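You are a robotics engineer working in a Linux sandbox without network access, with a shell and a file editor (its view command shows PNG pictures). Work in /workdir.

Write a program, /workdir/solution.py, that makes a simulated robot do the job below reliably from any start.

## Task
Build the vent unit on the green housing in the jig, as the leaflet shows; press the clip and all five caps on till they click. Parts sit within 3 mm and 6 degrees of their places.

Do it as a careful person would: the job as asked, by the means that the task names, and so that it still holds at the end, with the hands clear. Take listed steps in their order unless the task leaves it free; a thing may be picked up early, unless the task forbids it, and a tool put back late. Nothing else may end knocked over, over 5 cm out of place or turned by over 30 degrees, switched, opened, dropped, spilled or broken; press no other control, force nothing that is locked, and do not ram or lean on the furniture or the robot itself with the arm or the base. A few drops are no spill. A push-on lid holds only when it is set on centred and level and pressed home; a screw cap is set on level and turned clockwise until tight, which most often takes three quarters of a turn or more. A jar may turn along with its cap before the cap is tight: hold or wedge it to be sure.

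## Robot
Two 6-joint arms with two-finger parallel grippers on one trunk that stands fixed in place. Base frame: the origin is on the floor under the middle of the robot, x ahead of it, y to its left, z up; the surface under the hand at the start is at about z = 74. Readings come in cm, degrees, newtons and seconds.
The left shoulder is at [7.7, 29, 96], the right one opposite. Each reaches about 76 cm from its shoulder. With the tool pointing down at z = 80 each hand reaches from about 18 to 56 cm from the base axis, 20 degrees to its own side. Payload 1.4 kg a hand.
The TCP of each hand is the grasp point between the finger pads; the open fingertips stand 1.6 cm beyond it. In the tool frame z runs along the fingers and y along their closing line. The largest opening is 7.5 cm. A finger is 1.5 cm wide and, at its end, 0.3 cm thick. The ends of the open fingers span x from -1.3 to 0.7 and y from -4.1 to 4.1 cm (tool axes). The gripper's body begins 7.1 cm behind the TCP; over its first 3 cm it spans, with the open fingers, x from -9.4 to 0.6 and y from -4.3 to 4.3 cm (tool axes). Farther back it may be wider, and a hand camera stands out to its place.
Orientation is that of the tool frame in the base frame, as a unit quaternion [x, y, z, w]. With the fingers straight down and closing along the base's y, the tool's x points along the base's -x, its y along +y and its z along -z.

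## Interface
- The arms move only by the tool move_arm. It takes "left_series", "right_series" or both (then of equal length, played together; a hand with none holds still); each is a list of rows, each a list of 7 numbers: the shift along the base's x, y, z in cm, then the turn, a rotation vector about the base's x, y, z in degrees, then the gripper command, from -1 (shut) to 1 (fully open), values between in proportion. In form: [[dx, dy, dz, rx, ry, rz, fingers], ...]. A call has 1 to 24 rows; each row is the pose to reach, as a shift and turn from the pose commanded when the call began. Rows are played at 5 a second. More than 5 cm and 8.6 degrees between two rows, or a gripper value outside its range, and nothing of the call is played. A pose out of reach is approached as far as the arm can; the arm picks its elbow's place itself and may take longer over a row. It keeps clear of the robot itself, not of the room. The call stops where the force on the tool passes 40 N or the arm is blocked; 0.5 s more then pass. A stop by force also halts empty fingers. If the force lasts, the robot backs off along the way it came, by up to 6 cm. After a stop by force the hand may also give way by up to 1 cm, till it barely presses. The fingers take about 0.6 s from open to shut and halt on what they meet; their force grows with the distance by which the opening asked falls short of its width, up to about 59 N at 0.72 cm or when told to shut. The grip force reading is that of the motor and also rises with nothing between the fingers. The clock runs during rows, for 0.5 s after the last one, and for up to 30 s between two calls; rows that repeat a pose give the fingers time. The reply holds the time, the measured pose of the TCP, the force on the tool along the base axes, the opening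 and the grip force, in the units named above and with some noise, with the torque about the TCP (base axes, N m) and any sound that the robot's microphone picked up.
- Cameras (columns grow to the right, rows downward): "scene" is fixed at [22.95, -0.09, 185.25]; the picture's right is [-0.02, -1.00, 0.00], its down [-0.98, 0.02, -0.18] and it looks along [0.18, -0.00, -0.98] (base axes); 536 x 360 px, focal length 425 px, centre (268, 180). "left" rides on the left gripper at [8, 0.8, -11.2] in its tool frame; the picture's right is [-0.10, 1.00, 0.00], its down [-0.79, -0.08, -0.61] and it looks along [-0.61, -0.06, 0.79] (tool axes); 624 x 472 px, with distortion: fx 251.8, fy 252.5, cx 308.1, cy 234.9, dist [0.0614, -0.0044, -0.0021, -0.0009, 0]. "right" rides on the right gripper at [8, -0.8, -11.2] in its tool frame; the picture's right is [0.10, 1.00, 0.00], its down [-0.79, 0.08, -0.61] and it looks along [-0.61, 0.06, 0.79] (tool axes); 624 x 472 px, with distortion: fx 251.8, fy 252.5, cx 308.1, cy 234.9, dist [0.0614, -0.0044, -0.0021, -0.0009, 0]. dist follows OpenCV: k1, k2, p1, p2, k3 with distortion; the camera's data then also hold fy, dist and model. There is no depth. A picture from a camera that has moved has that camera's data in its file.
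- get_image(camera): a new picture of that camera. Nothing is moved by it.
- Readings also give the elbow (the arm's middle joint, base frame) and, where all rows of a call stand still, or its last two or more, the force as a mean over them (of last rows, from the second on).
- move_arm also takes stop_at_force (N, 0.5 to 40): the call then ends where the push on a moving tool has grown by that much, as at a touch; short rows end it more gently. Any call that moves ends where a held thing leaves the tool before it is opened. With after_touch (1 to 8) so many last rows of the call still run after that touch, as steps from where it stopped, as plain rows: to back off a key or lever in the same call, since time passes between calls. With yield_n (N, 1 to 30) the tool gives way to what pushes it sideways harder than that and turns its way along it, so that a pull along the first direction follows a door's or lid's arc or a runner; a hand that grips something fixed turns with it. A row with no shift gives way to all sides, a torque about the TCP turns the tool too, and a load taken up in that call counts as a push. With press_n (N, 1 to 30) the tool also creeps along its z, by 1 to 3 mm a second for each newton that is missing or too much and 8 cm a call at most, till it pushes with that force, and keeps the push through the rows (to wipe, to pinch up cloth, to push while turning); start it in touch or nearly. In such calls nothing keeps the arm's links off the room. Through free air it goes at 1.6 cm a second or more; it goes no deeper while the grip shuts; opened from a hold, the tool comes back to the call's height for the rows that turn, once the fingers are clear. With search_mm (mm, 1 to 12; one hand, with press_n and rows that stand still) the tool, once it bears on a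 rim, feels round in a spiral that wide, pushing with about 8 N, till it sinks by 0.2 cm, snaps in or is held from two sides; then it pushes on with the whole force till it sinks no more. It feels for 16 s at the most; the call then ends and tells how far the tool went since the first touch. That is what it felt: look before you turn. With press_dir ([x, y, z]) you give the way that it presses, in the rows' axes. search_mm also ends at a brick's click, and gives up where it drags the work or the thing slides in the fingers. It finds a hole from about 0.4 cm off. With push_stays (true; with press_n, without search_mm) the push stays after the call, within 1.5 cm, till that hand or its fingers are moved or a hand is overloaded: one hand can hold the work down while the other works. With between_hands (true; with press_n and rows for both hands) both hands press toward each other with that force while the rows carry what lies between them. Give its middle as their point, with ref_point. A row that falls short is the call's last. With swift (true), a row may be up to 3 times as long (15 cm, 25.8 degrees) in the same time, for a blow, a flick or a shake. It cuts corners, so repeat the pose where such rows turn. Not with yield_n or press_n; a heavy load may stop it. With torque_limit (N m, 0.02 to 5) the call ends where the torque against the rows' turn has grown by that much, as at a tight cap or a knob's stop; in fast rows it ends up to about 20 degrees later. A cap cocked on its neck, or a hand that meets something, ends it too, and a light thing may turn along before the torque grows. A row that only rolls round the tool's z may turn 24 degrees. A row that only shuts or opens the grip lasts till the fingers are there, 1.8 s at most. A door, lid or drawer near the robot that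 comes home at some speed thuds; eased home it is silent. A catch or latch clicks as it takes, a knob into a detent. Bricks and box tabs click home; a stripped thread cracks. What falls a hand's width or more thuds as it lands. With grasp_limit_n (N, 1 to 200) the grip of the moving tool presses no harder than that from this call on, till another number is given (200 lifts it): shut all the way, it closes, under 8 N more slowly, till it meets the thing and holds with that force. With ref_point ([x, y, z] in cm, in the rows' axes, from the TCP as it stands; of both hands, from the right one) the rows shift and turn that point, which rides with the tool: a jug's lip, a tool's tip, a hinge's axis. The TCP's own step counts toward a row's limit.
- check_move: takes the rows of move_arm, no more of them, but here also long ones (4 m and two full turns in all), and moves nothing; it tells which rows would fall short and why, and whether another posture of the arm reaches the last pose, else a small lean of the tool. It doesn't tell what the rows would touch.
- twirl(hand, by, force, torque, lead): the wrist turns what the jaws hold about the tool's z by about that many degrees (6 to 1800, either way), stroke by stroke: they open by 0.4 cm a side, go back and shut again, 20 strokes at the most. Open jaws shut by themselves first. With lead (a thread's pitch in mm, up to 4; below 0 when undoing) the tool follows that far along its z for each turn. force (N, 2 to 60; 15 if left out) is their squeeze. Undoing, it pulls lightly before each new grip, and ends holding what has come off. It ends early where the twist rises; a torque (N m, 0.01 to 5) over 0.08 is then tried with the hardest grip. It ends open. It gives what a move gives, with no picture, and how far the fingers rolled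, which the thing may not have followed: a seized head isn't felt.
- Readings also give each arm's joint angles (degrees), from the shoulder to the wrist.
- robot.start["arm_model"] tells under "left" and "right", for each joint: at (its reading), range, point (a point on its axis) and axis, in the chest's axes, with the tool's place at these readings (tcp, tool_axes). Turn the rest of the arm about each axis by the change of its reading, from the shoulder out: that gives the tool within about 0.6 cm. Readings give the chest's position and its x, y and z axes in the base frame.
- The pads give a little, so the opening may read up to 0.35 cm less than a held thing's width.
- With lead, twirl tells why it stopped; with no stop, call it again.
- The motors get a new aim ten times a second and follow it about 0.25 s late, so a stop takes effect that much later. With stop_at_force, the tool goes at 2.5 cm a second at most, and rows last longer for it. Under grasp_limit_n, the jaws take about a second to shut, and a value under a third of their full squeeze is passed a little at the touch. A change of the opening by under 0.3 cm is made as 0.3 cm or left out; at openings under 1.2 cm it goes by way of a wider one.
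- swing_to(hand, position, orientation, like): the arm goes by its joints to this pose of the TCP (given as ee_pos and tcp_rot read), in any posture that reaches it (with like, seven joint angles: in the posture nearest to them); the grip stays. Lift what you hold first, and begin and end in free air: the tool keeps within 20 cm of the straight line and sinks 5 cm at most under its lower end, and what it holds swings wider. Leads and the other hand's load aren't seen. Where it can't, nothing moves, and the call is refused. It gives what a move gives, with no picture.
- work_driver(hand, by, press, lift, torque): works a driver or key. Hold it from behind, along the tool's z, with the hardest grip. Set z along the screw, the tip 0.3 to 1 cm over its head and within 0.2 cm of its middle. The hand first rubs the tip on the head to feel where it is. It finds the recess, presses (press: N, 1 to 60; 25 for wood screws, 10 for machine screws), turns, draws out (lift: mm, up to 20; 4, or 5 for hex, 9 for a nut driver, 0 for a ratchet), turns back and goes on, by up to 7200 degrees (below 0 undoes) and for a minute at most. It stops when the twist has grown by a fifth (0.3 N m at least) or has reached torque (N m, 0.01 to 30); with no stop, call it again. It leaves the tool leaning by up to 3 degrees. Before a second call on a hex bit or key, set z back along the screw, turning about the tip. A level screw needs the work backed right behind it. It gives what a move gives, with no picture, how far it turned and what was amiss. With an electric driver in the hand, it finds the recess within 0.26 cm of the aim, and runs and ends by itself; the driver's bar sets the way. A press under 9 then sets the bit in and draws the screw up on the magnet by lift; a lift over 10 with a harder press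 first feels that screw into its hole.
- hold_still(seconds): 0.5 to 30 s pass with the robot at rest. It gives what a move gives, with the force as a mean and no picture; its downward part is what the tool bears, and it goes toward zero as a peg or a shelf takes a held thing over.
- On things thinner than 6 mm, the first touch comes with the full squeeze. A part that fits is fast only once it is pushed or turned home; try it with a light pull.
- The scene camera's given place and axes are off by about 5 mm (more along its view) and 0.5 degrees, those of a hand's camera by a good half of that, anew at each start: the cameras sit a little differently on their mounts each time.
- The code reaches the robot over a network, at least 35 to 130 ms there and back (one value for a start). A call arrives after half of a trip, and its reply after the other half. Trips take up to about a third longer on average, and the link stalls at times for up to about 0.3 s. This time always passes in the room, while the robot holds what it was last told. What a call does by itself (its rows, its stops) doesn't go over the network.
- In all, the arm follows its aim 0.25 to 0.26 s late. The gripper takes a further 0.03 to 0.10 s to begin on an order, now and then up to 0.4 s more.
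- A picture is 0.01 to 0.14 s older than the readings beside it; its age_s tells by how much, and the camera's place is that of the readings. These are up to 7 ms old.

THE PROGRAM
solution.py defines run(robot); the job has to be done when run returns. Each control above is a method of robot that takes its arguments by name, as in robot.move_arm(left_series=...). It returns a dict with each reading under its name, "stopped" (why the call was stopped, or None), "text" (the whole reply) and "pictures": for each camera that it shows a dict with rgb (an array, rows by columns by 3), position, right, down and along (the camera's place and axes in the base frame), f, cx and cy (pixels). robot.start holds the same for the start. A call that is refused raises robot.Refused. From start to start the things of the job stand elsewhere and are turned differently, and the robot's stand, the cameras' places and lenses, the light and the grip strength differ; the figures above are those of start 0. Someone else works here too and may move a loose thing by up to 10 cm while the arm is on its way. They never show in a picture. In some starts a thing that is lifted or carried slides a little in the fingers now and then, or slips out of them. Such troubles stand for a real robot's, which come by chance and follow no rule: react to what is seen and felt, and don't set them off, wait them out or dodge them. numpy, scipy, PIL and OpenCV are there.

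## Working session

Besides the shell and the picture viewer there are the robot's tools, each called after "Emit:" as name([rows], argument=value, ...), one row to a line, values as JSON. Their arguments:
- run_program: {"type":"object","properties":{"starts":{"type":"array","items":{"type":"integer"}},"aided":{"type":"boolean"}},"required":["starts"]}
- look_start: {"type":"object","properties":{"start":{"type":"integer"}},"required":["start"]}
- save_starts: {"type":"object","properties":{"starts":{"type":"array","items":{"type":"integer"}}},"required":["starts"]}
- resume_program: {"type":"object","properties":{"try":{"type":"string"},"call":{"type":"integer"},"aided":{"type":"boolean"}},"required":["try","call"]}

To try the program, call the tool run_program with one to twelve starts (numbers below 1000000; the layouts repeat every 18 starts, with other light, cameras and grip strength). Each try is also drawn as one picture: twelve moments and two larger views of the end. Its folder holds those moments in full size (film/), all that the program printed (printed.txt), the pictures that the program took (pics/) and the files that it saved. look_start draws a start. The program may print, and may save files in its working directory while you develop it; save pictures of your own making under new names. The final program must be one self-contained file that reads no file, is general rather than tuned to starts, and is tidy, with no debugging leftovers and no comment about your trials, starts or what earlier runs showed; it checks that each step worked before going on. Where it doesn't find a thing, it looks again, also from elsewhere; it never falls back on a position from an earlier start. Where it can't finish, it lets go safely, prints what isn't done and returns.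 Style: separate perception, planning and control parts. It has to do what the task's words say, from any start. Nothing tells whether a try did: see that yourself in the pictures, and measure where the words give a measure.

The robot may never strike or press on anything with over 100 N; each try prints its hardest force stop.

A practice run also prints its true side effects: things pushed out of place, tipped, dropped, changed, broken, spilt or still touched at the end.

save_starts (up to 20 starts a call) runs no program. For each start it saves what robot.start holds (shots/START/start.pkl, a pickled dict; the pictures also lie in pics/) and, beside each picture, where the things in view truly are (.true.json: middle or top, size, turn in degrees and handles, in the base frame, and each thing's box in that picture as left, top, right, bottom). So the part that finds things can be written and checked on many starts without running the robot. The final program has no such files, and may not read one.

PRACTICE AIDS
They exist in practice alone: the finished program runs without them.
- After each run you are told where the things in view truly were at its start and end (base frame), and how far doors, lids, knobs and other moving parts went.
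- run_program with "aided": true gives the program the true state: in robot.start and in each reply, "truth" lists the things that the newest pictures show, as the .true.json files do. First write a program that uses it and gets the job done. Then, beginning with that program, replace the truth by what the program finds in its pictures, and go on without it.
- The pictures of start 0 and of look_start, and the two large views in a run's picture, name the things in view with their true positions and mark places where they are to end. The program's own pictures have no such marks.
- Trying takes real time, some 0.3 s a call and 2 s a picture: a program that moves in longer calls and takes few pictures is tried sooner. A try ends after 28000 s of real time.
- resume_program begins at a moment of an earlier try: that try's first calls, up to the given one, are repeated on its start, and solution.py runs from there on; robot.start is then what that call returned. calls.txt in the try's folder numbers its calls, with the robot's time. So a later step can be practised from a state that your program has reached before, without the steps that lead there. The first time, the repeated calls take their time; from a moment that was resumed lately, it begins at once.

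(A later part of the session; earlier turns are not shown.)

```bash
cd /workdir && wc -l src/*.py && cat src/e_plan.py
```

```text
   252 src/a_geom.py
   212 src/b_shapes.py
   242 src/c_vision.py
   336 src/c_wfind.py
   139 src/d_kinematics.py
   410 src/e_plan.py
   250 src/f_control.py
   461 src/g_job.py
  2302 total
# ======================================================================================
# Planning: grasps, views and ways
# ======================================================================================

LEANS = (-14, 0, 7, 14, 21, 27, 32, 37, 42, 46, 50, 53)
# To turn a fallen part over, a hand leans as far as the table lets it, either way.
WIDE_LEANS = (-33, -27, -21) + LEANS
TRAVEL = 8.0
MARGIN = 2.5
DRAG_OPENING, DRAG_LENGTH = 4.0, 4.5
# Where two hands may meet: the share of the way from the giver's foot to the taker's, and how far ahead.
MEETING_POINTS, MEETING_HEIGHT = ((0.5, 35), (0.62, 30), (0.4, 40)), 15.0

# The move of a part to a place; seat is None where that place is on the table.
Transfer = namedtuple("Transfer", "cost part arm grasp place seat")
# A fingertip's touch on a part, as the tool's pose about the part's place, and the pull that follows.
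Drag = namedtuple("Drag", "cost part arm touch tip pull")
# The two transfers by which one hand holds a filter up, and the other takes it on to its seat.
Handover = namedtuple("Handover", "cost first second")
cost_of = attrgetter("cost")


def hand_axes(yaw, lean):
    """The tool's axes when it points down, leant by so much toward a heading."""
    return turn([0, 0, yaw]) @ turn([0, -lean, 0]) @ np.diag([-1.0, 1.0, -1.0])


def grasp_of(kind, yaw, lean, along=0.0):
    """The tool's pose in the axes of the part that it holds."""
    axes = hand_axes(0, lean)
    pad = axes @ [0.6 * np.sin(np.radians(lean)) - 0.05, 0, TIP]
    lowest = min(axes[2] @ [x, 0, TIP] for x in FINGER_SECTIONS[0][1:3])
    return flat_pose([0, 0, 0], yaw) @ pose([along - pad[0], 0, kind.tips - lowest], axes)


@lru_cache(maxsize=None)
def grasps_of(kind):
    """A row of grasps, all round the part, for each way of holding it; and what speaks against each row."""
    alongs = {FILTER: (0, -1.5, -3), FLAT_FILTER: (0, -1.5, 1.5, -3, 3)}.get(kind, (0,))
    yaws = (0, 180) if kind.period == 180 else range(0, 360, 10)
    ways = list(itertools.product(LEANS, alongs))
    grasps = np.array([[grasp_of(kind, yaw, lean, along) for yaw in yaws] for lean, along in ways])
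    return grasps, np.array([(lean / 18) ** 2 + (along / 3) ** 2 for lean, along in ways])


@lru_cache(maxsize=None)
def hand_bounds(opening):
    """The planes that bound each piece of a hand, with room round its body and its camera, and all its corners."""
    blocks = hand_shape(opening).blocks + [CAMERA_BODY]
    planes = np.array([np.resize(b.planes, (8, 4)) - [0, 0, 0, 0.5 * (b.stuff == ANY)] for b in blocks], np.float32)
    return planes, np.vstack([b.corners for b in blocks])


class Obstacles:
    """Points on the things that a hand must not meet.  Walls are known only roughly, and are given more room."""

    def __init__(self, bench, without=None):
        self.things = bench.things(without)
        points = np.vstack([apply(T, shape.rows[:, :3]) for shape, T in self.things])
        points = points[np.unique((points / 0.35).round(), axis=0, return_index=True)[1]]
        points = points[points[:, 2] > 0.1]
        self.points = np.vstack([points, bench.walls]).astype(np.float32)
        self.room = np.r_[np.zeros(len(points)), np.full(len(bench.walls), 2.0)]

    def room_at(self, place):
        """How far the nearest thing is from a place on the table."""
        return np.linalg.norm(self.points[:, :2] - place[:2], axis=1).min()

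    def tops(self, points):
        """The height of what is under, or over, each of these points."""
        eye = 1000 * UP
        rays = unit(np.reshape(points, (-1, 3)) - eye)
        return np.maximum(eye[2] + cast(self.things, eye, rays)[0] * rays[:, 2], 0).reshape(np.shape(points)[:-1])

    def clearance(self, tool, opening):
        """How far a hand stays from all things, and all but its fingertips from the table."""
        planes, corners = hand_bounds(opening)
        points = apply(inverse(tool), self.points).astype(np.float32)
        near = np.all((points > [-14, -11, -24]) & (points < [14, 11, 5]), axis=1)
        gaps = (planes[..., :3] @ points[near].T + planes[..., 3:]).max(1)
        gaps = np.maximum(gaps - self.room[near], gaps / 4)
        return min(gaps.min(initial=3.0), apply(tool, corners[corners[:, 2] < -4])[:, 2].min() - 0.1)


def fingertips(opening):
    _, front, back, inner, outer = FINGER_SECTIONS[0]
    return np.array([(x, side * (opening / 2 + y), TIP) for x in (front + 0.1, back - 0.1) for side in (-1, 1)
                     for y in (inner, outer + 0.1)])


def effort(arm, tools, obstacles, opening, spare_bend=0.5):
    """How awkward each of these poses is for an arm; infinite where it can't have them with some bend to spare."""
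    flat = tools.reshape(-1, 4, 4)
    costs = np.full(len(flat), np.inf)
    outward = heading_of(flat[:, :3, 3] - arm.foot())
    twist = wrap(heading_of(-flat[:, :3, 0]) - outward)
    tips = fingertips(opening) @ flat[:, :3, :3].transpose(0, 2, 1) + flat[:, None, :3, 3]
    tried = np.flatnonzero((np.abs(twist) < 112) & (tips[..., 2] > obstacles.tops(tips)).all(1))
    joints, misses = arm.solve(np.array([flat[tried], flat[tried] + pose(5 * UP) - np.eye(4)]), margin=MARGIN)
    slack, bends = arm.chain.slack(joints).min(0), arm.chain.bend(joints).min(0)
    for k, miss, room, bend in zip(tried, misses.max(0), slack, bends):
        spare = bend - LEAST_BEND
        gap = obstacles.clearance(flat[k], opening) if miss < 0.05 and room > 1.5 and spare > spare_bend else 0
        if gap > 0.1:
            costs[k] = 4 / room + 6 / spare + (30 / bend) ** 2 + 0.5 / min(gap, 1.5) + (twist[k] / 70) ** 2
    return costs.reshape(tools.shape[:-2])


def open_for(part):
    """How wide the fingers are when they come to a part."""
    return part.kind.width + (1.3 if part.fallen else 2.0)


def open_after(kind):
    """How wide the fingers are when they leave a part."""
    return kind.width + 0.9


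def pick_efforts(arm, part, obstacles, spare_bend=0.5):
    return effort(arm, part.pose @ grasps_of(part.kind)[0], obstacles, open_for(part), spare_bend)


def put_efforts(arm, kind, place, obstacles):
    return effort(arm, place @ grasps_of(kind)[0], obstacles, open_after(kind))


def best_transfer(part, arm, picks, puts, target, seat=None):
    """The best grasp for taking a part and setting it on a target, turned in any way that looks the same."""
    grasps, drawbacks = grasps_of(part.kind)
    count = grasps.shape[1]
    steps = range(0, count, max(count * part.kind.period // 360, 1))
    costs = np.array([picks + np.roll(puts, -step, 1) for step in steps]) + drawbacks[:, None]
    step, way, yaw = np.unravel_index(costs.argmin(), costs.shape)
    place = target @ flat_pose([0, 0, 0], steps[step] * 360 / count)
    return Transfer(costs.min(), part, arm, grasps[way, yaw], place, seat)


def approaches_to(seat):
    """Poses at which a part can be let go for a seat, and what speaks against each.

    A damper slides the last bit down its pin.  A filter may go in tilted, and then drops into its slot.
    """
    if seat.kind is DAMPER:
        return [(seat.pose, 0.0), (shifted(seat.pose, 0.5 * UP), 1.0), (shifted(seat.pose, UP), 1.5)]
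    if seat.kind is not FILTER:
        return [(seat.pose, 0.0)]
    options = [(seat.pose, 0.0)]
    for tilt in (6, 10, 14, 18, 22, 26):
        sine, cosine = np.sin(np.radians(tilt)), np.cos(np.radians(tilt))
        depth = min((SLOT_WIDTH * cosine - FILTER.width * (1 - sine ** 2 / 2)) / sine, 1.6)
        options.append((seat.pose @ pose((seat.entry - FLOOR - depth) * UP, turn([tilt, 0, 0])), 1 + (tilt / 8) ** 2))
    return options


def spiral(radius, twist):
    """Small moves of a part round its place, by which it finds its pins."""
    shares = np.r_[0, np.linspace(0.4, 1, 19), 0.8, 0.5, 0.25, 0]
    angles = np.radians(60) * np.arange(len(shares))
    return [flat_pose(share * radius * np.array([np.cos(angle), np.sin(angle), 0]), share * twist * np.sin(0.7 * angle))
            for share, angle in zip(shares, angles)]


def slot_strokes(end):
    """Moves of a filter whose one end (1 or -1) is dipped into its slot.

    That end is wiggled in and drawn to the slot's back, where the other end fits; then the filter is levelled.
    """
    moves = []
    for k in range(44):
        along = np.interp(k, (15, 28, 39, 43), (-0.25, 0.9, 0.9, 0))
        dip = np.interp(k, (31, 39), (4, 0))
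        across = np.interp(k, (0, 14, 18, 39, 43), (0.25, 0.5, 0.35, 0.35, 0)) * np.sin(k * np.pi / 4)
        twist = np.interp(k, (15, 20, 39, 43), (0, 2, 2, 0)) * np.sin(k * np.pi / 3)
        moves.append(pose([end * along, across, 0], turn([0, end * dip, twist])))
    return moves


def searches_for(kind, toward_camera):
    """How a part is first held over its place, and the moves by which it then finds its way in."""
    if kind is FILTER:
        near, far = (slot_strokes(end * np.sign(toward_camera[0])) for end in (1, -1))
        return near[0], [near, far, spiral(0.7, 1.5)]
    return np.eye(4), [spiral(radius, 1.5 * bool(kind.period)) for radius in (0.45, 0.7)]


def swung(tool, shift):
    """The tool turned about the wrist, so that the fingertips move aside by about this much."""
    axes = turn(np.degrees(np.cross(tool[:3, 2], shift) / 20)) @ tool[:3, :3]
    return pose(apply(tool, -20 * UP), axes) @ pose(20 * UP)


def free_spots(arms, bench, part):
    """A few places on the table, near the jig and handy for both arms, where a part can be set down."""
    obstacles, radius = Obstacles(bench, part), part.kind.radius
    spots = [np.array([x, y, 0.0]) for x in range(-18, 7, 3) for y in range(-24, 25, 3)]
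    spots = [spot for spot in spots if obstacles.room_at(spot) > radius + 2.8 and bench.is_table(spot, radius + 1.5)]
    spots.sort(key=lambda spot: sum(np.square(spot - arm.foot())[:2].sum() for arm in arms))
    return [pose(spot) for spot in spots[:18:3]]


def resting_place(arms, bench, part):
    """Where a part that has been taken can be put back."""
    if not part.fallen or part.kind is FLAT_FILTER:
        return part.pose
    if part.kind is not FILTER:
        return [*free_spots(arms, bench, part), level(part.pose, part.pose[2, 3])][0] @ pose(axes=part.pose[:3, :3])
    slots = [slot for slot in filter_places(bench.rack)
             if all(other is part or gap_between(slot, other.pose) > 2 for other in bench.loose)]
    return slots[0] @ flat_pose([0, 0, 0], 180 * (slots[0][:3, 0] @ part.pose[:3, 0] < 0))


def seat_efforts(arms, seat, obstacles):
    """For each arm and each approach to a seat: the arm, its efforts and the pose at which it lets go."""
    return [(arm, put_efforts(arm, seat.kind, target, obstacles) + drawback, target)
            for arm in arms for target, drawback in approaches_to(seat)]


def best_to_seat(part, picks, puts, seat):
    return min((best_transfer(part, arm, picks[arm], *put, seat) for arm, *put in puts), key=cost_of)


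def feasible(options):
    """The cheapest of these moves; None if none can be made."""
    return min((option for option in options if np.isfinite(option.cost)), key=cost_of, default=None)


def plan_transfer(arms, bench, seat, parts, spare_bend=0.5):
    """One of these parts goes to a seat, or else to a spot from where that is easier; None if none can."""
    around = {part: Obstacles(bench, part) for part in parts}
    picks = {part: {arm: pick_efforts(arm, part, around[part], spare_bend) for arm in arms} for part in parts}
    puts = seat_efforts(arms, seat, around[parts[0]])
    best = min((best_to_seat(part, picks[part], puts, seat) for part in parts), key=cost_of)
    limit = best.cost - 1.5
    if best.cost > 5.5 and seat.kind is not FILTER:
        part = min(parts, key=lambda part: min(costs.min() for costs in picks[part].values()))
        for spot in free_spots(arms, bench, part):
            there = {arm: pick_efforts(arm, Part(part.kind, spot), around[part], spare_bend) for arm in arms}
            first = min((best_transfer(part, arm, picks[part][arm], there[arm], spot) for arm in arms), key=cost_of)
            cost = 0.3 * first.cost + best_to_seat(part, there, puts, seat).cost
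            if cost < limit:
                best, limit = first, cost
    return feasible([best])


def landing_costs(kind, axes):
    """What speaks against letting go of a round part whose axis points these ways; it falls to the nearest rest."""
    tilts = np.degrees(np.arccos(np.clip(np.abs(axes[..., 2]) if kind is DAMPER else axes[..., 2], -1, 1)))
    rest, off = (tilts / 90).round(), np.abs(wrap(tilts, 90))
    return np.where(off < np.where(rest == 1, 16, 30), 30 * rest + (off / 10) ** 2, np.inf)


def plan_righting(arms, bench, part):
    """A fallen round part is taken across its axis, and set down on the table as near to upright as can be."""
    kind, obstacles, axis = part.kind, Obstacles(bench, part), part.pose[:3, 2]
    grasps = np.array([[grasp_of(kind, yaw, lean) for yaw in range(0, 360, 15)] for lean in WIDE_LEANS])
    grip = apply(part.pose, max(kind.height / 2, kind.tips + 0.2) * UP)
    under = flat_pose(grip - (kind.tips + 0.2 + 0.35 * np.linalg.norm(axis[:2])) * UP, heading_of(axis))
    held = axis @ (under @ grasps)[..., :3, :3]
    landings = landing_costs(kind, np.einsum("pij,lyj->lypi", grasps[:, 0, :3, :3], held))
    options = []
    for arm in arms:
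        picks = effort(arm, under @ grasps, obstacles, open_for(part))
        picks = np.where(np.abs(held[..., 1]) < 0.15, picks + (held[..., 1] / 0.1) ** 2, np.inf)
        for spot in free_spots(arms, bench, part) if np.isfinite(picks.min()) else []:
            puts = effort(arm, shifted(spot, 0.2 * UP) @ grasps, obstacles, open_after(kind))
            costs = picks[..., None] + puts.min(1) + landings
            lean, yaw, last_lean = np.unravel_index(costs.argmin(), costs.shape)
            grasp = inverse(part.pose) @ under @ grasps[lean, yaw]
            place = spot @ grasps[last_lean, puts[last_lean].argmin()] @ inverse(grasp)
            options.append(Transfer(costs.min(), part, arm, grasp, shifted(place, -kind.shape.lowest(place) * UP), None))
    return feasible(options)


def plan_handover(arms, bench, seat, part):
    """A filter that lies flat is taken by the edges of one end and held up, for the other hand to take by its faces."""
    obstacles, options = Obstacles(bench, part), []
    for giver, taker in (arms, arms[::-1]):
        picks = pick_efforts(giver, part, obstacles)
        puts = seat_efforts([taker], seat, obstacles) if np.isfinite(picks.min()) else []
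        across = (taker.foot() - giver.foot()) * [1, 1, 0]
        forward = np.cross(across, UP) * np.sign(across[1])
        for share, ahead in MEETING_POINTS if puts else []:
            point = giver.foot() * [1, 1, 0] + share * across + ahead * unit(forward) + MEETING_HEIGHT * UP
            shown = Part(FILTER, flat_pose(point, heading_of(point - giver.foot()) - 90), fallen=True)
            flat = shown.pose @ inverse(LAID)
            ends = grasps_of(FLAT_FILTER)[0][..., 0, 3] * np.sign(flat[:3, 0] @ (point - taker.foot()))
            holds = np.where(ends > 2.2, put_efforts(giver, FLAT_FILTER, flat, obstacles), np.inf)
            first = best_transfer(part, giver, picks, holds, flat)
            meeting = copy(bench)
            meeting.hands = [(hand_shape(FLAT_FILTER.width), first.place @ first.grasp)]
            second = best_to_seat(shown, {taker: pick_efforts(taker, shown, Obstacles(meeting, part))}, puts, seat)
            options.append(Handover(first.cost + second.cost, first, second))
    return feasible(options)


def plan_relaying(arms, bench, part):
    """A filter that lies flat is laid down elsewhere, where both hands can take it well."""
    obstacles, options = Obstacles(bench, part), []
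    picks = {arm: pick_efforts(arm, part, obstacles) for arm in arms}
    for spot in free_spots(arms, bench, part):
        there = {arm: pick_efforts(arm, Part(part.kind, spot), obstacles) for arm in arms}
        later = sum(min(costs.min(), 20) for costs in there.values())
        options += [best_transfer(part, arm, picks[arm] + later, there[arm], spot) for arm in arms]
    return feasible(options)


def plan_drag(arms, bench, part):
    """How a part beyond any grasp is drawn nearer; None if it can't be.

    A hand reaches farther when it lies on its side.  Its lower fingertip is laid on the part's far edge.
    """
    kind, obstacles, options = part.kind, Obstacles(bench, part), []
    for arm, lean, side in itertools.product(arms, range(56, 76, 3), (-1, 1)):
        outward = flat_pose([0, 0, 0], heading_of(part.pose[:3, 3] - arm.foot()))
        tip = np.array([0, side * (DRAG_OPENING / 2 + FINGER_SECTIONS[0][4]), TIP])
        axes = hand_axes(0, lean) @ turn([0, 0, -90 * side])
        touch = outward @ pose([kind.width / 2, 0, kind.height], axes) @ pose(-tip)
        tool = shifted(touch, part.pose[:3, 3])
        pull = -DRAG_LENGTH * outward[:3, 0]
        way = np.array([shifted(tool, share * pull) for share in (0, 0.5, 1)])
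        cost = effort(arm, way, obstacles, DRAG_OPENING).max() + lean / 4
        room = min(obstacles.room_at(part.pose[:3, 3] + share * pull) for share in (0.5, 1)) - kind.radius
        if kind is not FILTER and room > 0.3 and lowest_point(tool, DRAG_OPENING) > 0.3:
            options.append(Drag(cost, part, arm, touch, tip, pull))
    return feasible(options)


def plan_move(arms, bench, seat):
    """The next move for a seat.

    A fallen part comes first.  A part is rather drawn nearer than taken at the very end of an arm's reach.
    """
    parts = bench.loose_of(seat.kind)
    fallen = next((part for part in parts if part.fallen), None)
    if fallen is None:
        return (plan_transfer(arms, bench, seat, parts, 8) or plan_drag(arms, bench, parts[0])
                or plan_transfer(arms, bench, seat, parts))
    if fallen.kind is FLAT_FILTER:
        return plan_handover(arms, bench, seat, fallen) or plan_relaying(arms, bench, fallen)
    return plan_transfer(arms, bench, seat, [fallen]) if fallen.kind.period else plan_righting(arms, bench, fallen)


def plan_view(arm, obstacles, point, distance, lean, twist=0.0):
    """Joint angles at which a hand's camera has a point in plain view under its fingers; None if there are none."""
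    outward = heading_of(point - arm.foot())
    sight = unit([-0.3, 0, 1])
    options = itertools.product((0, 8, -8, 16, -16, 24, 32), (0, 4, 8), (twist, twist / 2, 0))
    for more_lean, farther, yaw in sorted(options, key=lambda o: abs(o[0]) + o[1] + abs(o[2] - twist)):
        axes = hand_axes(outward + yaw, lean + more_lean)
        tool = pose(point - axes @ ((distance + farther) * sight + arm.mount[:3, 3]), axes)
        joints, miss = arm.solve(tool, margin=2 * MARGIN)
        reached = miss < 0.05 and arm.chain.slack(joints) > MARGIN and arm.chain.bend(joints) > LEAST_BEND + 5
        if reached and lowest_point(tool, arm.opening) > TRAVEL and obstacles.clearance(tool, WIDEST) > 1.5:
            return joints
    return None


def lowest_point(tool, opening, load=None):
    """The height of the lowest point of a hand and of the part that it holds, whose pose is in the tool's axes."""
    points = hand_bounds(round(opening, 1))[1]
    if load is not None:
        points = np.vstack([points, apply(load.pose, load.kind.shape.rows[::3, :3])])
    return apply(tool, points)[:, 2].min()


def straight_way(arm, start, tool):
    """Joint angles along a straight line from where these joint angles hold the tool to another pose."""
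    begin = arm.tool_at(start)
    step = step_between(begin, tool)
    count = int(np.linalg.norm(step[:3]) + np.linalg.norm(step[3:]) / 3) + 1
    return arm.solve(np.array([nudged(begin, step * k / count) for k in range(1, count + 1)]), start, 0.6)[0]


def plan_way(arm, obstacles, goal, load=None):
    """Joint angles that lead up, across over everything, and down to the goal's joint angles."""
    ways = []
    for higher, back in ((0, 0), (2, 0), (2, 6), (6, 12), (12, 12)):
        ends = []
        for joints in (arm.joints, goal):
            tool = arm.tool_at(joints)
            rise = max(TRAVEL + higher - lowest_point(tool, arm.opening, load), 0)
            ends.append(np.vstack([joints, straight_way(arm, joints, shifted(tool, rise * UP))]))
        across = np.linspace(ends[0][-1], ends[1][-1], 13)[1:-1]
        tools = np.array([arm.tool_at(joints) for joints in across])
        for tool, share in zip(tools, np.sin(np.linspace(0, np.pi, 13)[1:-1])):
            tool[:3, 3] += back * share * unit((arm.foot() - tool[:3, 3]) * [1, 1, 0])
            tool[2, 3] += max(TRAVEL + higher - lowest_point(tool, arm.opening, load), 0)
        across = np.array([arm.solve(tool, seed, MARGIN)[0] for tool, seed in zip(tools, across)])
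        gap = min(obstacles.clearance(arm.tool_at(joints), round(arm.opening, 1)) for joints in across)
        ways.append((gap, np.vstack([ends[0], across, ends[1][::-1]])))
        if gap > 0.5:
            break
    return max(ways, key=lambda way: way[0])[1]


def timed(chain, way, pace):
    """Rows of joint angles along a way, evenly spaced, that set off and arrive gently."""
    tools = chain.forward(way)
    turns = Rotation.from_matrix(tools[1:, :3, :3] @ tools[:-1, :3, :3].transpose(0, 2, 1)).magnitude()
    lengths = np.max([np.abs(np.diff(way, axis=0)[:, :3]).max(1) / 4.5, np.abs(np.diff(way, axis=0)).max(1) / 7,
                      np.linalg.norm(np.diff(tools[:, :3, 3], axis=0), axis=1) / 3.8, np.degrees(turns) / 7], 0)
    marks = np.r_[0, np.cumsum(lengths + 1e-6)] / pace
    for count in itertools.count(1):
        speeds = np.minimum(1, np.minimum(np.arange(count) + 1, count - np.arange(count)) / 3)
        if speeds.sum() >= marks[-1]:
            break
    at = np.cumsum(speeds) / speeds.sum() * marks[-1]
    return np.stack([np.interp(at, marks, angles) for angles in way.T], 1)
```

```bash
cd /workdir && cat src/g_job.py
```

```text
# ======================================================================================
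# The job
# ======================================================================================

# Views of the jig for calibration: distance, lean and twist.
JIG_VIEWS = ((36, 10, 0), (28, 25, 30), (24, 0, -30), (21, 20, 0))
# Points that an arm looks at to find the parts: ahead of its foot, and toward the other arm.
TABLE_VIEWS = ((56, 18), (54, -8), (30, -10), (27, 20))
# Views round the point where a part was lost: distance, lean and twist.  Leans and twists for a close look at it.
SEARCHES = ((30, 0, 0), (40, 15, 0), (24, -15, 40), (24, -15, -40))
INSPECTIONS = ((10, 40), (-10, 0), (10, -40))
# How far an arm gives, unseen by its readings, at a light touch.
GIVE = 0.03
# Pushes, in newtons, with which a part is pressed on.
PUSHES = (7, 12, 16, 20, 25, 30, 35)
# By how much the goes at a seat aim beside it: along the hand's heading, and across.
SHIFTS = ((0, 0), (0, 0), (0.13, 0), (-0.13, 0), (0, 0.13), (0, -0.13))


class Stuck(Exception):
    """The job can't be finished."""


class Job:
    """Finds the things, and fits the parts one after the other."""

    def __init__(self, robot):
        self.robot, self.bench = robot, Bench()
        self.arms = [Arm(robot, side) for side in ("left", "right")]
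        scene = Picture(robot.start["pictures"]["scene"])
        jig = guess_jig(View(scene, scene.given, []),
                        [View(arm.first_picture, arm.first_picture.given, arm.hand()) for arm in self.arms])
        for arm in self.arms:
            arm.calibration = Calibration(arm.chain, inverse(jig), arm.mount)
        self.active = None

    # ---- Getting about

    def beside(self, arm, ahead, inward, height=0.0):
        """A point given from an arm's foot: ahead, and toward the other arm."""
        foot = arm.chain.points[0]
        point = apply(arm.calibration.base, [foot[0] + ahead, foot[1] - np.sign(foot[1]) * inward, foot[2]])
        return np.r_[point[:2], height]

    def park(self, arm):
        place = self.beside(arm, 22, -6, 24)
        tool = pose(place, hand_axes(heading_of(place - arm.foot()), 0))
        arm.travel(Obstacles(self.bench), arm.solve(tool, margin=MARGIN)[0])

    def send(self, arm, joints, without=None):
        """Takes an arm somewhere, once the other is out of its way."""
        for other in self.arms:
            if other is not arm and self.active is not arm:
                self.park(other)
        self.active = arm
        arm.travel(Obstacles(self.bench, without), joints)

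    def view_of(self, arm, point, distance, lean, twist=0.0):
        joints = plan_view(arm, Obstacles(self.bench), point, distance, lean, twist)
        if joints is None:
            return None
        self.send(arm, joints)
        return arm.look()

    # ---- Finding the things

    def anchor(self, arm, view, doubt):
        """Corrects a view's camera, and the arm's calibration, by the jig in it.  Tells whether that worked."""
        fit = find_camera(view, self.bench, doubt)
        if fit.support < (0.5 if doubt > 2 else 0.3) or len(fit.edges.points) < 60:
            return False
        view.camera = fit.pose
        arm.learn(fit.pose, fit.information)
        return True

    def calibrate(self, arm):
        views = []
        for distance, lean, twist in JIG_VIEWS * 2:
            view = self.view_of(arm, 2 * UP, distance, lean, twist)
            if view is None:
                continue
            if self.anchor(arm, view, 5 if views else 10):
                views.append(view)
            elif not views:
                place, score = match_marks(view, JIG_MARKS, 90)
                if score > 0.35:
                    arm.calibration.base = inverse(place) @ arm.calibration.base
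            if len(views) == len(JIG_VIEWS):
                return views
        raise Trouble("the %s hand's camera can't make out the jig" % arm.side)

    def take_stock(self, views):
        """Adds to the bench what these views show of the things that are lacking."""
        bench = self.bench
        if bench.rack is None:
            found = [rack for rack in (find_rack(view, bench) for view in views) if rack]
            bench.rack = max(found, key=lambda rack: rack[1])[0] if found else None
        sightings = [part for kind in bench.missing() for view in views for part in find_parts(view, kind, bench)]
        bench.loose += merge_sightings(sightings, bench.loose + bench.fitted)

    def table_spots(self, arm, distance):
        return [(arm, self.beside(arm, ahead, inward), distance, 25 if ahead > 40 else 0)
                for ahead, inward in TABLE_VIEWS]

    def survey(self):
        views = []
        for arm in self.arms[::-1]:
            views += self.calibrate(arm)
            views += filter(None, (self.view_of(*spot) for spot in self.table_spots(arm, 38)))
        self.bench.walls, self.bench.off_table = find_walls(views), find_off_table(views)
        self.take_stock(views)

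    def close_view(self, arm, point, distance, lean, twist=0.0):
        """A view of a point; near the jig, its camera is corrected by that."""
        view = self.view_of(arm, point, distance, lean, twist)
        if view and np.linalg.norm(point[:2]) < 17:
            self.anchor(arm, view, 2)
        return view

    def inspect(self, guess):
        """Looks at a part from both sides to tell how it lies.  None if it can't be made out."""
        middle = guess.middle()
        arm = min(self.arms, key=lambda arm: np.linalg.norm(middle - arm.foot()) - 12 * (arm is self.active))
        views = list(filter(None, (self.close_view(arm, middle, 20, lean, twist) for lean, twist in INSPECTIONS)))
        part = find_fallen(views, guess.kind, middle, self.bench) if views else None
        note('  inspect', middle, len(views), part and ('score %.0f' % part.score, part.middle(), part.pose[:3, 2]))  #dev
        return part and settled(part, self.bench)

    def sightings(self, view, kind, point):
        """Parts of a kind, not known before, that a view leads to: first those that stand, then the fallen ones."""
        if self.bench.rack is None:
            self.take_stock([view])
        for guess in merge_sightings(find_parts(view, kind, self.bench), self.bench.loose + self.bench.fitted):
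            yield self.inspect(guess) or guess
        spots = sorted(strange_spots(view, kind, self.bench), key=lambda spot: np.linalg.norm(spot - point))
        for guess in filter(None, (find_fallen([view], kind, spot, self.bench) for spot in spots[:6])):
            yield self.inspect(guess)

    def search(self, kind, point=None):
        """Looks for one more part of a kind: round a point, then all over the table, and then from nearer by."""
        spots = [spot for distance in (38, 27) for arm in self.arms for spot in self.table_spots(arm, distance)]
        if point is None:
            point = np.zeros(3)
        else:
            spots[:0] = [(self.active, point * [1, 1, 0], *view) for view in SEARCHES]
        for view in filter(None, (self.close_view(*spot) for spot in spots)):
            for part in filter(None, self.sightings(view, kind, point)):
                note('  found', part.kind.name, part.fallen, part.middle(), 'tilt %.0f' % tilt_of(part.pose))  #dev
                self.bench.loose.append(part)
                return

    # ---- Taking a part

    def forget(self, part, why):
        self.bench.loose.remove(part)
        return Lost(why % part.kind.name, part.pose[:3, 3])

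    def measure(self, arm, part, spread, height_spread, reach):
        """Refines the pose of a loose part from a new picture.  Tells how much of its outline is to be seen."""
        view, tilt_spread = arm.look(), 2.0 if part.fallen else 0.3
        if not self.bench.is_on_table(part) and np.linalg.norm(part.middle()) < PLATE + 4:
            self.anchor(arm, view, 1)
        axes = block_diag(part.pose[:3, :3], part.pose[:3, :3])
        prior = axes.T @ information_of(spread, spread, height_spread, tilt_spread, tilt_spread, 3) @ axes
        fit = view.fit(part.kind.shape, part.pose, prior, self.bench.things(part), reach)
        note('  measure %.2f/%.2f' % (fit.support, fit.score), (fit.pose - part.pose)[:3, 3], step_between(part.pose, fit.pose)[3:])  #dev
        if fit.score > 0.55 and part.fallen:
            part.pose = fit.pose
        elif fit.score > 0.55:
            part.pose = flat_pose(fit.pose[:3, 3], yaw_of(fit.pose if part.kind.period else part.pose))
        return fit.score

    def feel_table(self, arm, part, grasp):
        """Touches the table with the fingers on both sides of a part, and tells at what height they meet it."""
        tool = part.pose @ grasp
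        touched = not arm.lower(shifted(tool, -(lowest_point(tool, arm.opening) + 1.5) * UP), TIP * UP, 0.4)
        height = lowest_point(arm.tool(), arm.opening) + GIVE
        note('  table', touched, height)  #dev
        if not touched or abs(height) > 0.6 + 0.02 * np.linalg.norm(part.pose[:2, 3]):
            raise self.forget(part, "the fingers didn't come down beside the %s")
        return height

    def come_to(self, arm, part, grasp):
        """Brings the open fingers round a part.  How far off a small part is, is told by feeling for the table."""
        kind = part.kind
        arm.ask_opening(open_for(part))
        self.send(arm, arm.solve(shifted(part.pose @ grasp, 6 * UP), margin=MARGIN)[0])
        if self.measure(arm, part, 0.8, 0.25, 16) < 0.55:
            raise self.forget(part, "the %s isn't where it was")
        sight = (part.pose - arm.camera_at(arm.joints))[:3, 3]
        tips = lowest_point(part.pose @ grasp, arm.opening) - kind.shape.lowest(part.pose)
        arm.move_to(shifted(part.pose @ grasp, (1.6 - tips if kind.small else 0.7) * UP), 0.5)
        if kind.small and self.bench.is_on_table(part):
            rise = self.feel_table(arm, part, grasp) - kind.shape.lowest(part.pose)
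            part.pose = shifted(part.pose, sight * rise / sight[2])
            arm.move_to(shifted(part.pose @ grasp, 0.1 * UP))
        if self.measure(arm, part, 0.2 if kind.small else 0.3, 0.1 if kind.small else 0.15, 8) < 0.2:
            raise self.forget(part, "the %s isn't where it was")
        arm.lower(part.pose @ pose(-0.7 * (kind is FLAT_FILTER) * UP) @ grasp, TIP * UP, 0.3, 0.15)

    def take(self, transfer):
        arm, part, kind = transfer.arm, transfer.part, transfer.part.kind
        origin = resting_place(self.arms, self.bench, part)
        self.come_to(arm, part, transfer.grasp)
        error = (arm.tool() - part.pose @ transfer.grasp)[:3, 3]  #dev
        arm.set_opening(0, grasp_limit_n=kind.squeeze)
        held = inverse(arm.tool()) @ part.pose
        note('  take', arm.side, 'lean %.0f' % (180 - tilt_of(transfer.grasp)), 'err', error, (arm.tool() - part.pose @ transfer.grasp)[:3, 3], 'open', arm.opening)  #dev
        if not arm.holds(kind):
            arm.set_opening(open_for(part))
            raise self.forget(part, "the fingers have missed the %s")
        axis = apply(held, (kind.tips + 0.4) * UP)
        self.bench.loose.remove(part)
        arm.load = Load(part, shifted(held, [0, -axis[1], 0]), origin if part.fallen else part.pose)

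    def hand_over(self, first, second):
        """One hand holds up a filter that lay flat, and lets go once the other has taken it."""
        giver, shown = first.arm, second.part
        self.take(first)
        self.send(giver, giver.solve(first.place @ inverse(giver.load.pose), margin=1)[0])
        shown.pose = giver.tool() @ giver.load.pose @ inverse(first.place) @ shown.pose
        self.bench.loose.append(shown)
        self.bench.hands, self.active = [(hand_shape(giver.opening), giver.tool())], second.arm
        try:
            self.take(second)
        except Lost as lost:
            raise Trouble(str(lost)) from None
        finally:
            self.bench.hands = []
            self.bench.loose = [part for part in self.bench.loose if part is not shown]
        giver.load = None
        giver.set_opening(open_after(FLAT_FILTER))
        giver.move_to(giver.tool() @ pose(-4 * UP))
        self.park(giver)

    def draw_nearer(self, drag):
        """Lays a fingertip on a part and slides it over the table."""
        arm, part = drag.arm, drag.part

        def touch(height):
            return shifted(drag.touch, part.pose[:3, 3] + height * UP)

        arm.ask_opening(DRAG_OPENING)
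        self.send(arm, arm.solve(touch(4), margin=MARGIN)[0])
        if self.measure(arm, part, 0.8, 0.25, 16) < 0.55:
            raise self.forget(part, "the %s isn't where it was")
        arm.move_to(touch(0.8))
        if arm.lower(touch(-1.2), drag.tip, 0.3):
            raise self.forget(part, "the fingertip has missed the %s")
        start = arm.tool()
        note('  drag from', (start - touch(0))[:3, 3], 'lean %.0f' % (180 - tilt_of(start)), 'bend %.0f' % arm.chain.bend(arm.joints))  #dev
        arm.rub([shifted(start, share * drag.pull) for share in np.linspace(0, 1, 24)], drag.tip)
        part.pose = shifted(part.pose, (arm.tool() - start)[:3, 3] * [1, 1, 0])
        arm.move_to(shifted(arm.tool(), 3 * UP))

    def let_go(self, arm):
        """Opens the fingers and lifts them off the part.  A filter that leans is first pushed upright."""
        arm.relax()
        load, arm.load = arm.load, None
        arm.set_opening(open_after(load.kind))
        leaning = (arm.tool() @ load.pose)[:3, 2] * [1, 1, 0]
        if load.kind is FILTER and np.linalg.norm(leaning) > 0.08:
            arm.move_to(swung(arm.tool(), -0.6 * unit(leaning) - 1.7 * leaning), 0.15)
        arm.move_to(shifted(arm.tool(), 4 * UP))

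    def set_down(self, arm, place):
        load = arm.load
        tool = place @ inverse(load.pose if load.kind is FILTER else load.taken)
        self.send(arm, arm.solve(shifted(tool, 2.5 * UP), margin=1)[0])
        arm.lower(shifted(tool, -1.2 * UP), load.pose[:3, 3], 0.4)
        if load.kind is FILTER:
            slot = Insertion(arm, place, RAIL_TOP)
            for radius in (0.45, 0.7):
                if slot.miss()[2] > 0.6:
                    slot.stir(spiral(radius, 1.5))
                    slot.lower(RACK_TOP - 0.6, 0.3, np.eye(4), steering=0)
        if load.fallen:
            self.bench.lost.append(place[:3, 3])
        else:
            self.bench.loose.append(Part(load.kind, level(arm.tool() @ load.pose, place[2, 3])))
        self.let_go(arm)

    # ---- Fitting a part

    def sight(self, arm):
        """Finds the unit and the held part in one picture."""
        view = arm.look()
        before = arm.tool() @ arm.load.pose  #dev
        fit = find_load(view, arm.mount, arm.load, self.bench)
        if max(fit.score, fit.support) > 0.5 and fit.score > 0.35:
            arm.load.move_hinge(fit.pose)
            view = View(view.picture, view.camera, arm.hand())
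        middle = arm.tool() @ arm.load.pose  #dev
        ok = self.anchor(arm, view, 1)  #dev
        self.anchor(arm, view, 1)  #final
        note('  load %.2f/%.2f' % (fit.support, fit.score), len(fit.edges.points), arm.load.slip, 'moved', (middle - before)[:3, 3], 'anchor', ok, (arm.tool() @ arm.load.pose - middle)[:3, 3])  #dev

    def correct_by_touch(self, arm, height, leeway):
        """The held part rests on something this high, or has sunk in by up to leeway.

        That tells how far it is along the camera's line of sight.
        """
        self.sight(arm)
        tool, load = arm.tool(), arm.load
        sight = unit((tool @ (load.pose - arm.mount))[:3, 3])
        error = height - (tool @ load.pose)[2, 3]
        note('  touch error', error, error / sight[2])  #dev
        if error < leeway and abs(error / sight[2]) < 1.1:
            load.taken, load.doubt = shifted(load.pose, tool[:3, :3].T @ sight * error / sight[2]), 0.1
            load.move_hinge(load.hinge)

    def is_in(self, insertion):
        """Whether the held part has got down to its place; a large one has to be seen to be down all round."""
        arm, load = insertion.arm, insertion.load
        if load.kind.small or not insertion.is_down():
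            return insertion.is_down()
        self.sight(arm)
        rim = load.kind.shape.high * [(1, 0, 0), (-1, 0, 0), (0, 1, 0), (0, -1, 0)]
        note('  rim', (apply(arm.tool() @ load.pose, rim) - apply(insertion.place, rim))[:, 2])  #dev
        return (apply(arm.tool() @ load.pose, rim) - apply(insertion.place, rim))[:, 2].max() < 0.5

    def line_up(self, insertion, move):
        """Brings the held part to just over the mouth of its place."""
        arm, load = insertion.arm, insertion.load
        mouth = insertion.entry + load.kind.radius * abs(move[2, 0])
        arm.move_to(insertion.tool_at(insertion.entry + 2.0, move))
        insertion.lower(mouth + 0.7, 0.45, move)
        self.sight(arm)
        if tilt_of(inverse(load.pose) @ load.taken) > 12:
            raise Trouble("the %s has turned in the fingers" % load.kind.name)
        if np.linalg.norm(step_between(arm.tool(), insertion.tool_at(mouth, move))[3:]) > 2.5:
            arm.move_to(insertion.tool_at(mouth + 0.9, move))
        insertion.lower(mouth + 0.25, 0.15, move, tolerance=0.06, patience=0.45)
        note('  gate', insertion.where())  #dev

    def insert(self, insertion):
        """One go at putting the held part in its place.  Tells whether it has got there."""
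        arm, kind = insertion.arm, insertion.load.kind
        first, searches = searches_for(kind, apply(inverse(insertion.place), arm.camera_at(arm.joints)[:3, 3]))
        self.line_up(insertion, first)
        for count, moves in enumerate([[first]] + searches):
            if count:
                if kind.small:
                    self.correct_by_touch(arm, insertion.entry, 0.4 * (count - 1))
                insertion.stir(moves)
                note('  stir', insertion.where())  #dev
            insertion.sink(moves[-1])
            note('  down', insertion.where(), arm.drag)  #dev
            if kind.clicks and not arm.clicked and insertion.miss()[2] < 0.6:
                arm.press(insertion.load.pose[:3, 3], PUSHES)
                note('  press', arm.clicked, insertion.where(), arm.opening)  #dev
            if arm.clicked if kind.clicks else (count or kind is not FILTER) and self.is_in(insertion):
                return True
            if insertion.is_astray(0.3):
                break
        return False

    def put(self, arm, seat, place):
        above = place @ pose((seat.entry + 2.0 - place[2, 3]) * UP)
        self.send(arm, arm.solve(above @ inverse(arm.load.pose), margin=1)[0])
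        self.sight(arm)
        arm.clicked = False
        ahead = turn([0, 0, heading_of(arm.tool()[:3, 1]) - 90])
        shifts = SHIFTS[:2] if seat.kind is FILTER else SHIFTS
        if not any(self.insert(Insertion(arm, shifted(place, ahead @ [*shift, 0]), seat.entry)) for shift in shifts):
            raise Trouble("the %s won't go on" % seat.kind.name)
        self.let_go(arm)

    def confirm(self, arm, part):
        """Looks whether a fitted part sits on its place: from where the hand is, and then from elsewhere."""
        views = [(arm, 0)] + [(viewer, twist) for viewer in sorted(self.arms, key=lambda other: other is not arm)
                              for twist in (35, -35)]
        for viewer, twist in views:
            view = self.view_of(viewer, part.pose[:3, 3], 22, 20, twist) if twist else arm.look()
            if view:
                self.anchor(viewer, view, 2 if twist else 1)
                if sits_well(view, part, self.bench):
                    return
        self.bench.fitted.remove(part)
        raise Lost("the %s doesn't sit on its place" % part.kind.name, part.pose[:3, 3])

    def next_move(self, seat):
        kind = seat.kind
        while self.bench.lost:
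            self.search(kind, self.bench.lost.pop())
        if not self.bench.loose_of(kind):
            self.search(kind)
        if not self.bench.loose_of(kind):
            raise Stuck("no %s is to be found" % kind.name)
        move = plan_move(self.arms, self.bench, seat)
        if move is None:
            raise Stuck("no arm can take the %s to its place" % kind.name)
        return move

    def advance(self, seat):
        """Makes one move for a seat.  Tells whether that has filled it."""
        move = self.next_move(seat)
        if isinstance(move, Drag):
            self.draw_nearer(move)
            return False
        for t in move[1:] if isinstance(move, Handover) else [move]: note(seat.kind.name, 'cost %.1f' % t.cost, t.part.pose[:2, 3], '->', t.place[:3, 3], 'tilt %.0f' % tilt_of(t.place))  #dev
        if isinstance(move, Handover):
            self.hand_over(move.first, move.second)
            move = move.second
        else:
            self.take(move)
        if not move.seat:
            self.set_down(move.arm, move.place)
            return False
        self.put(move.arm, seat, move.place)
        self.bench.fitted.append(Part(seat.kind, seat.pose))
        if not seat.kind.clicks:
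            self.confirm(move.arm, self.bench.fitted[-1])
        return True

    def free_hands(self):
        """Lifts the hand at work clear, and sets down what a hand still holds."""
        self.active.move_to(shifted(self.active.tool(), 3 * UP))
        for arm in self.arms:
            if arm.load:
                self.set_down(arm, arm.load.origin)

    def fill(self, seat):
        """Brings a part to a seat, and begins anew where a step doesn't work."""
        troubled = False
        for _ in range(12):
            try:
                if troubled:
                    self.free_hands()
                troubled = False
                if self.advance(seat):
                    return
            except Trouble as trouble:
                print("Beginning this step anew:", trouble)
                note('  TROUBLE', trouble)  #dev
                troubled = True
                if isinstance(trouble, Lost):
                    self.bench.lost.append(trouble.point)
        raise Stuck("the %s can't be fitted" % seat.kind.name)

    def withdraw(self):
        """Leaves the work with empty hands, well clear of it."""
        with suppress(Trouble, self.robot.Refused):
            if any(arm.load for arm in self.arms):
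                self.free_hands()
        with suppress(Trouble, self.robot.Refused):
            if self.active is not None:
                self.park(self.active)


def run(robot):
    job = Job(robot)
    try:
        job.survey()
        for seat in SEATS:
            job.fill(seat)
    except (Stuck, Trouble, robot.Refused) as why:
        print("Stopping:", why)
    job.withdraw()
    left = [seat.kind.name for seat in SEATS[len(job.bench.fitted):]]
    print("Not fitted: " + ", ".join(left) if left else "The vent unit is built; the clip and all five caps clicked.")
```

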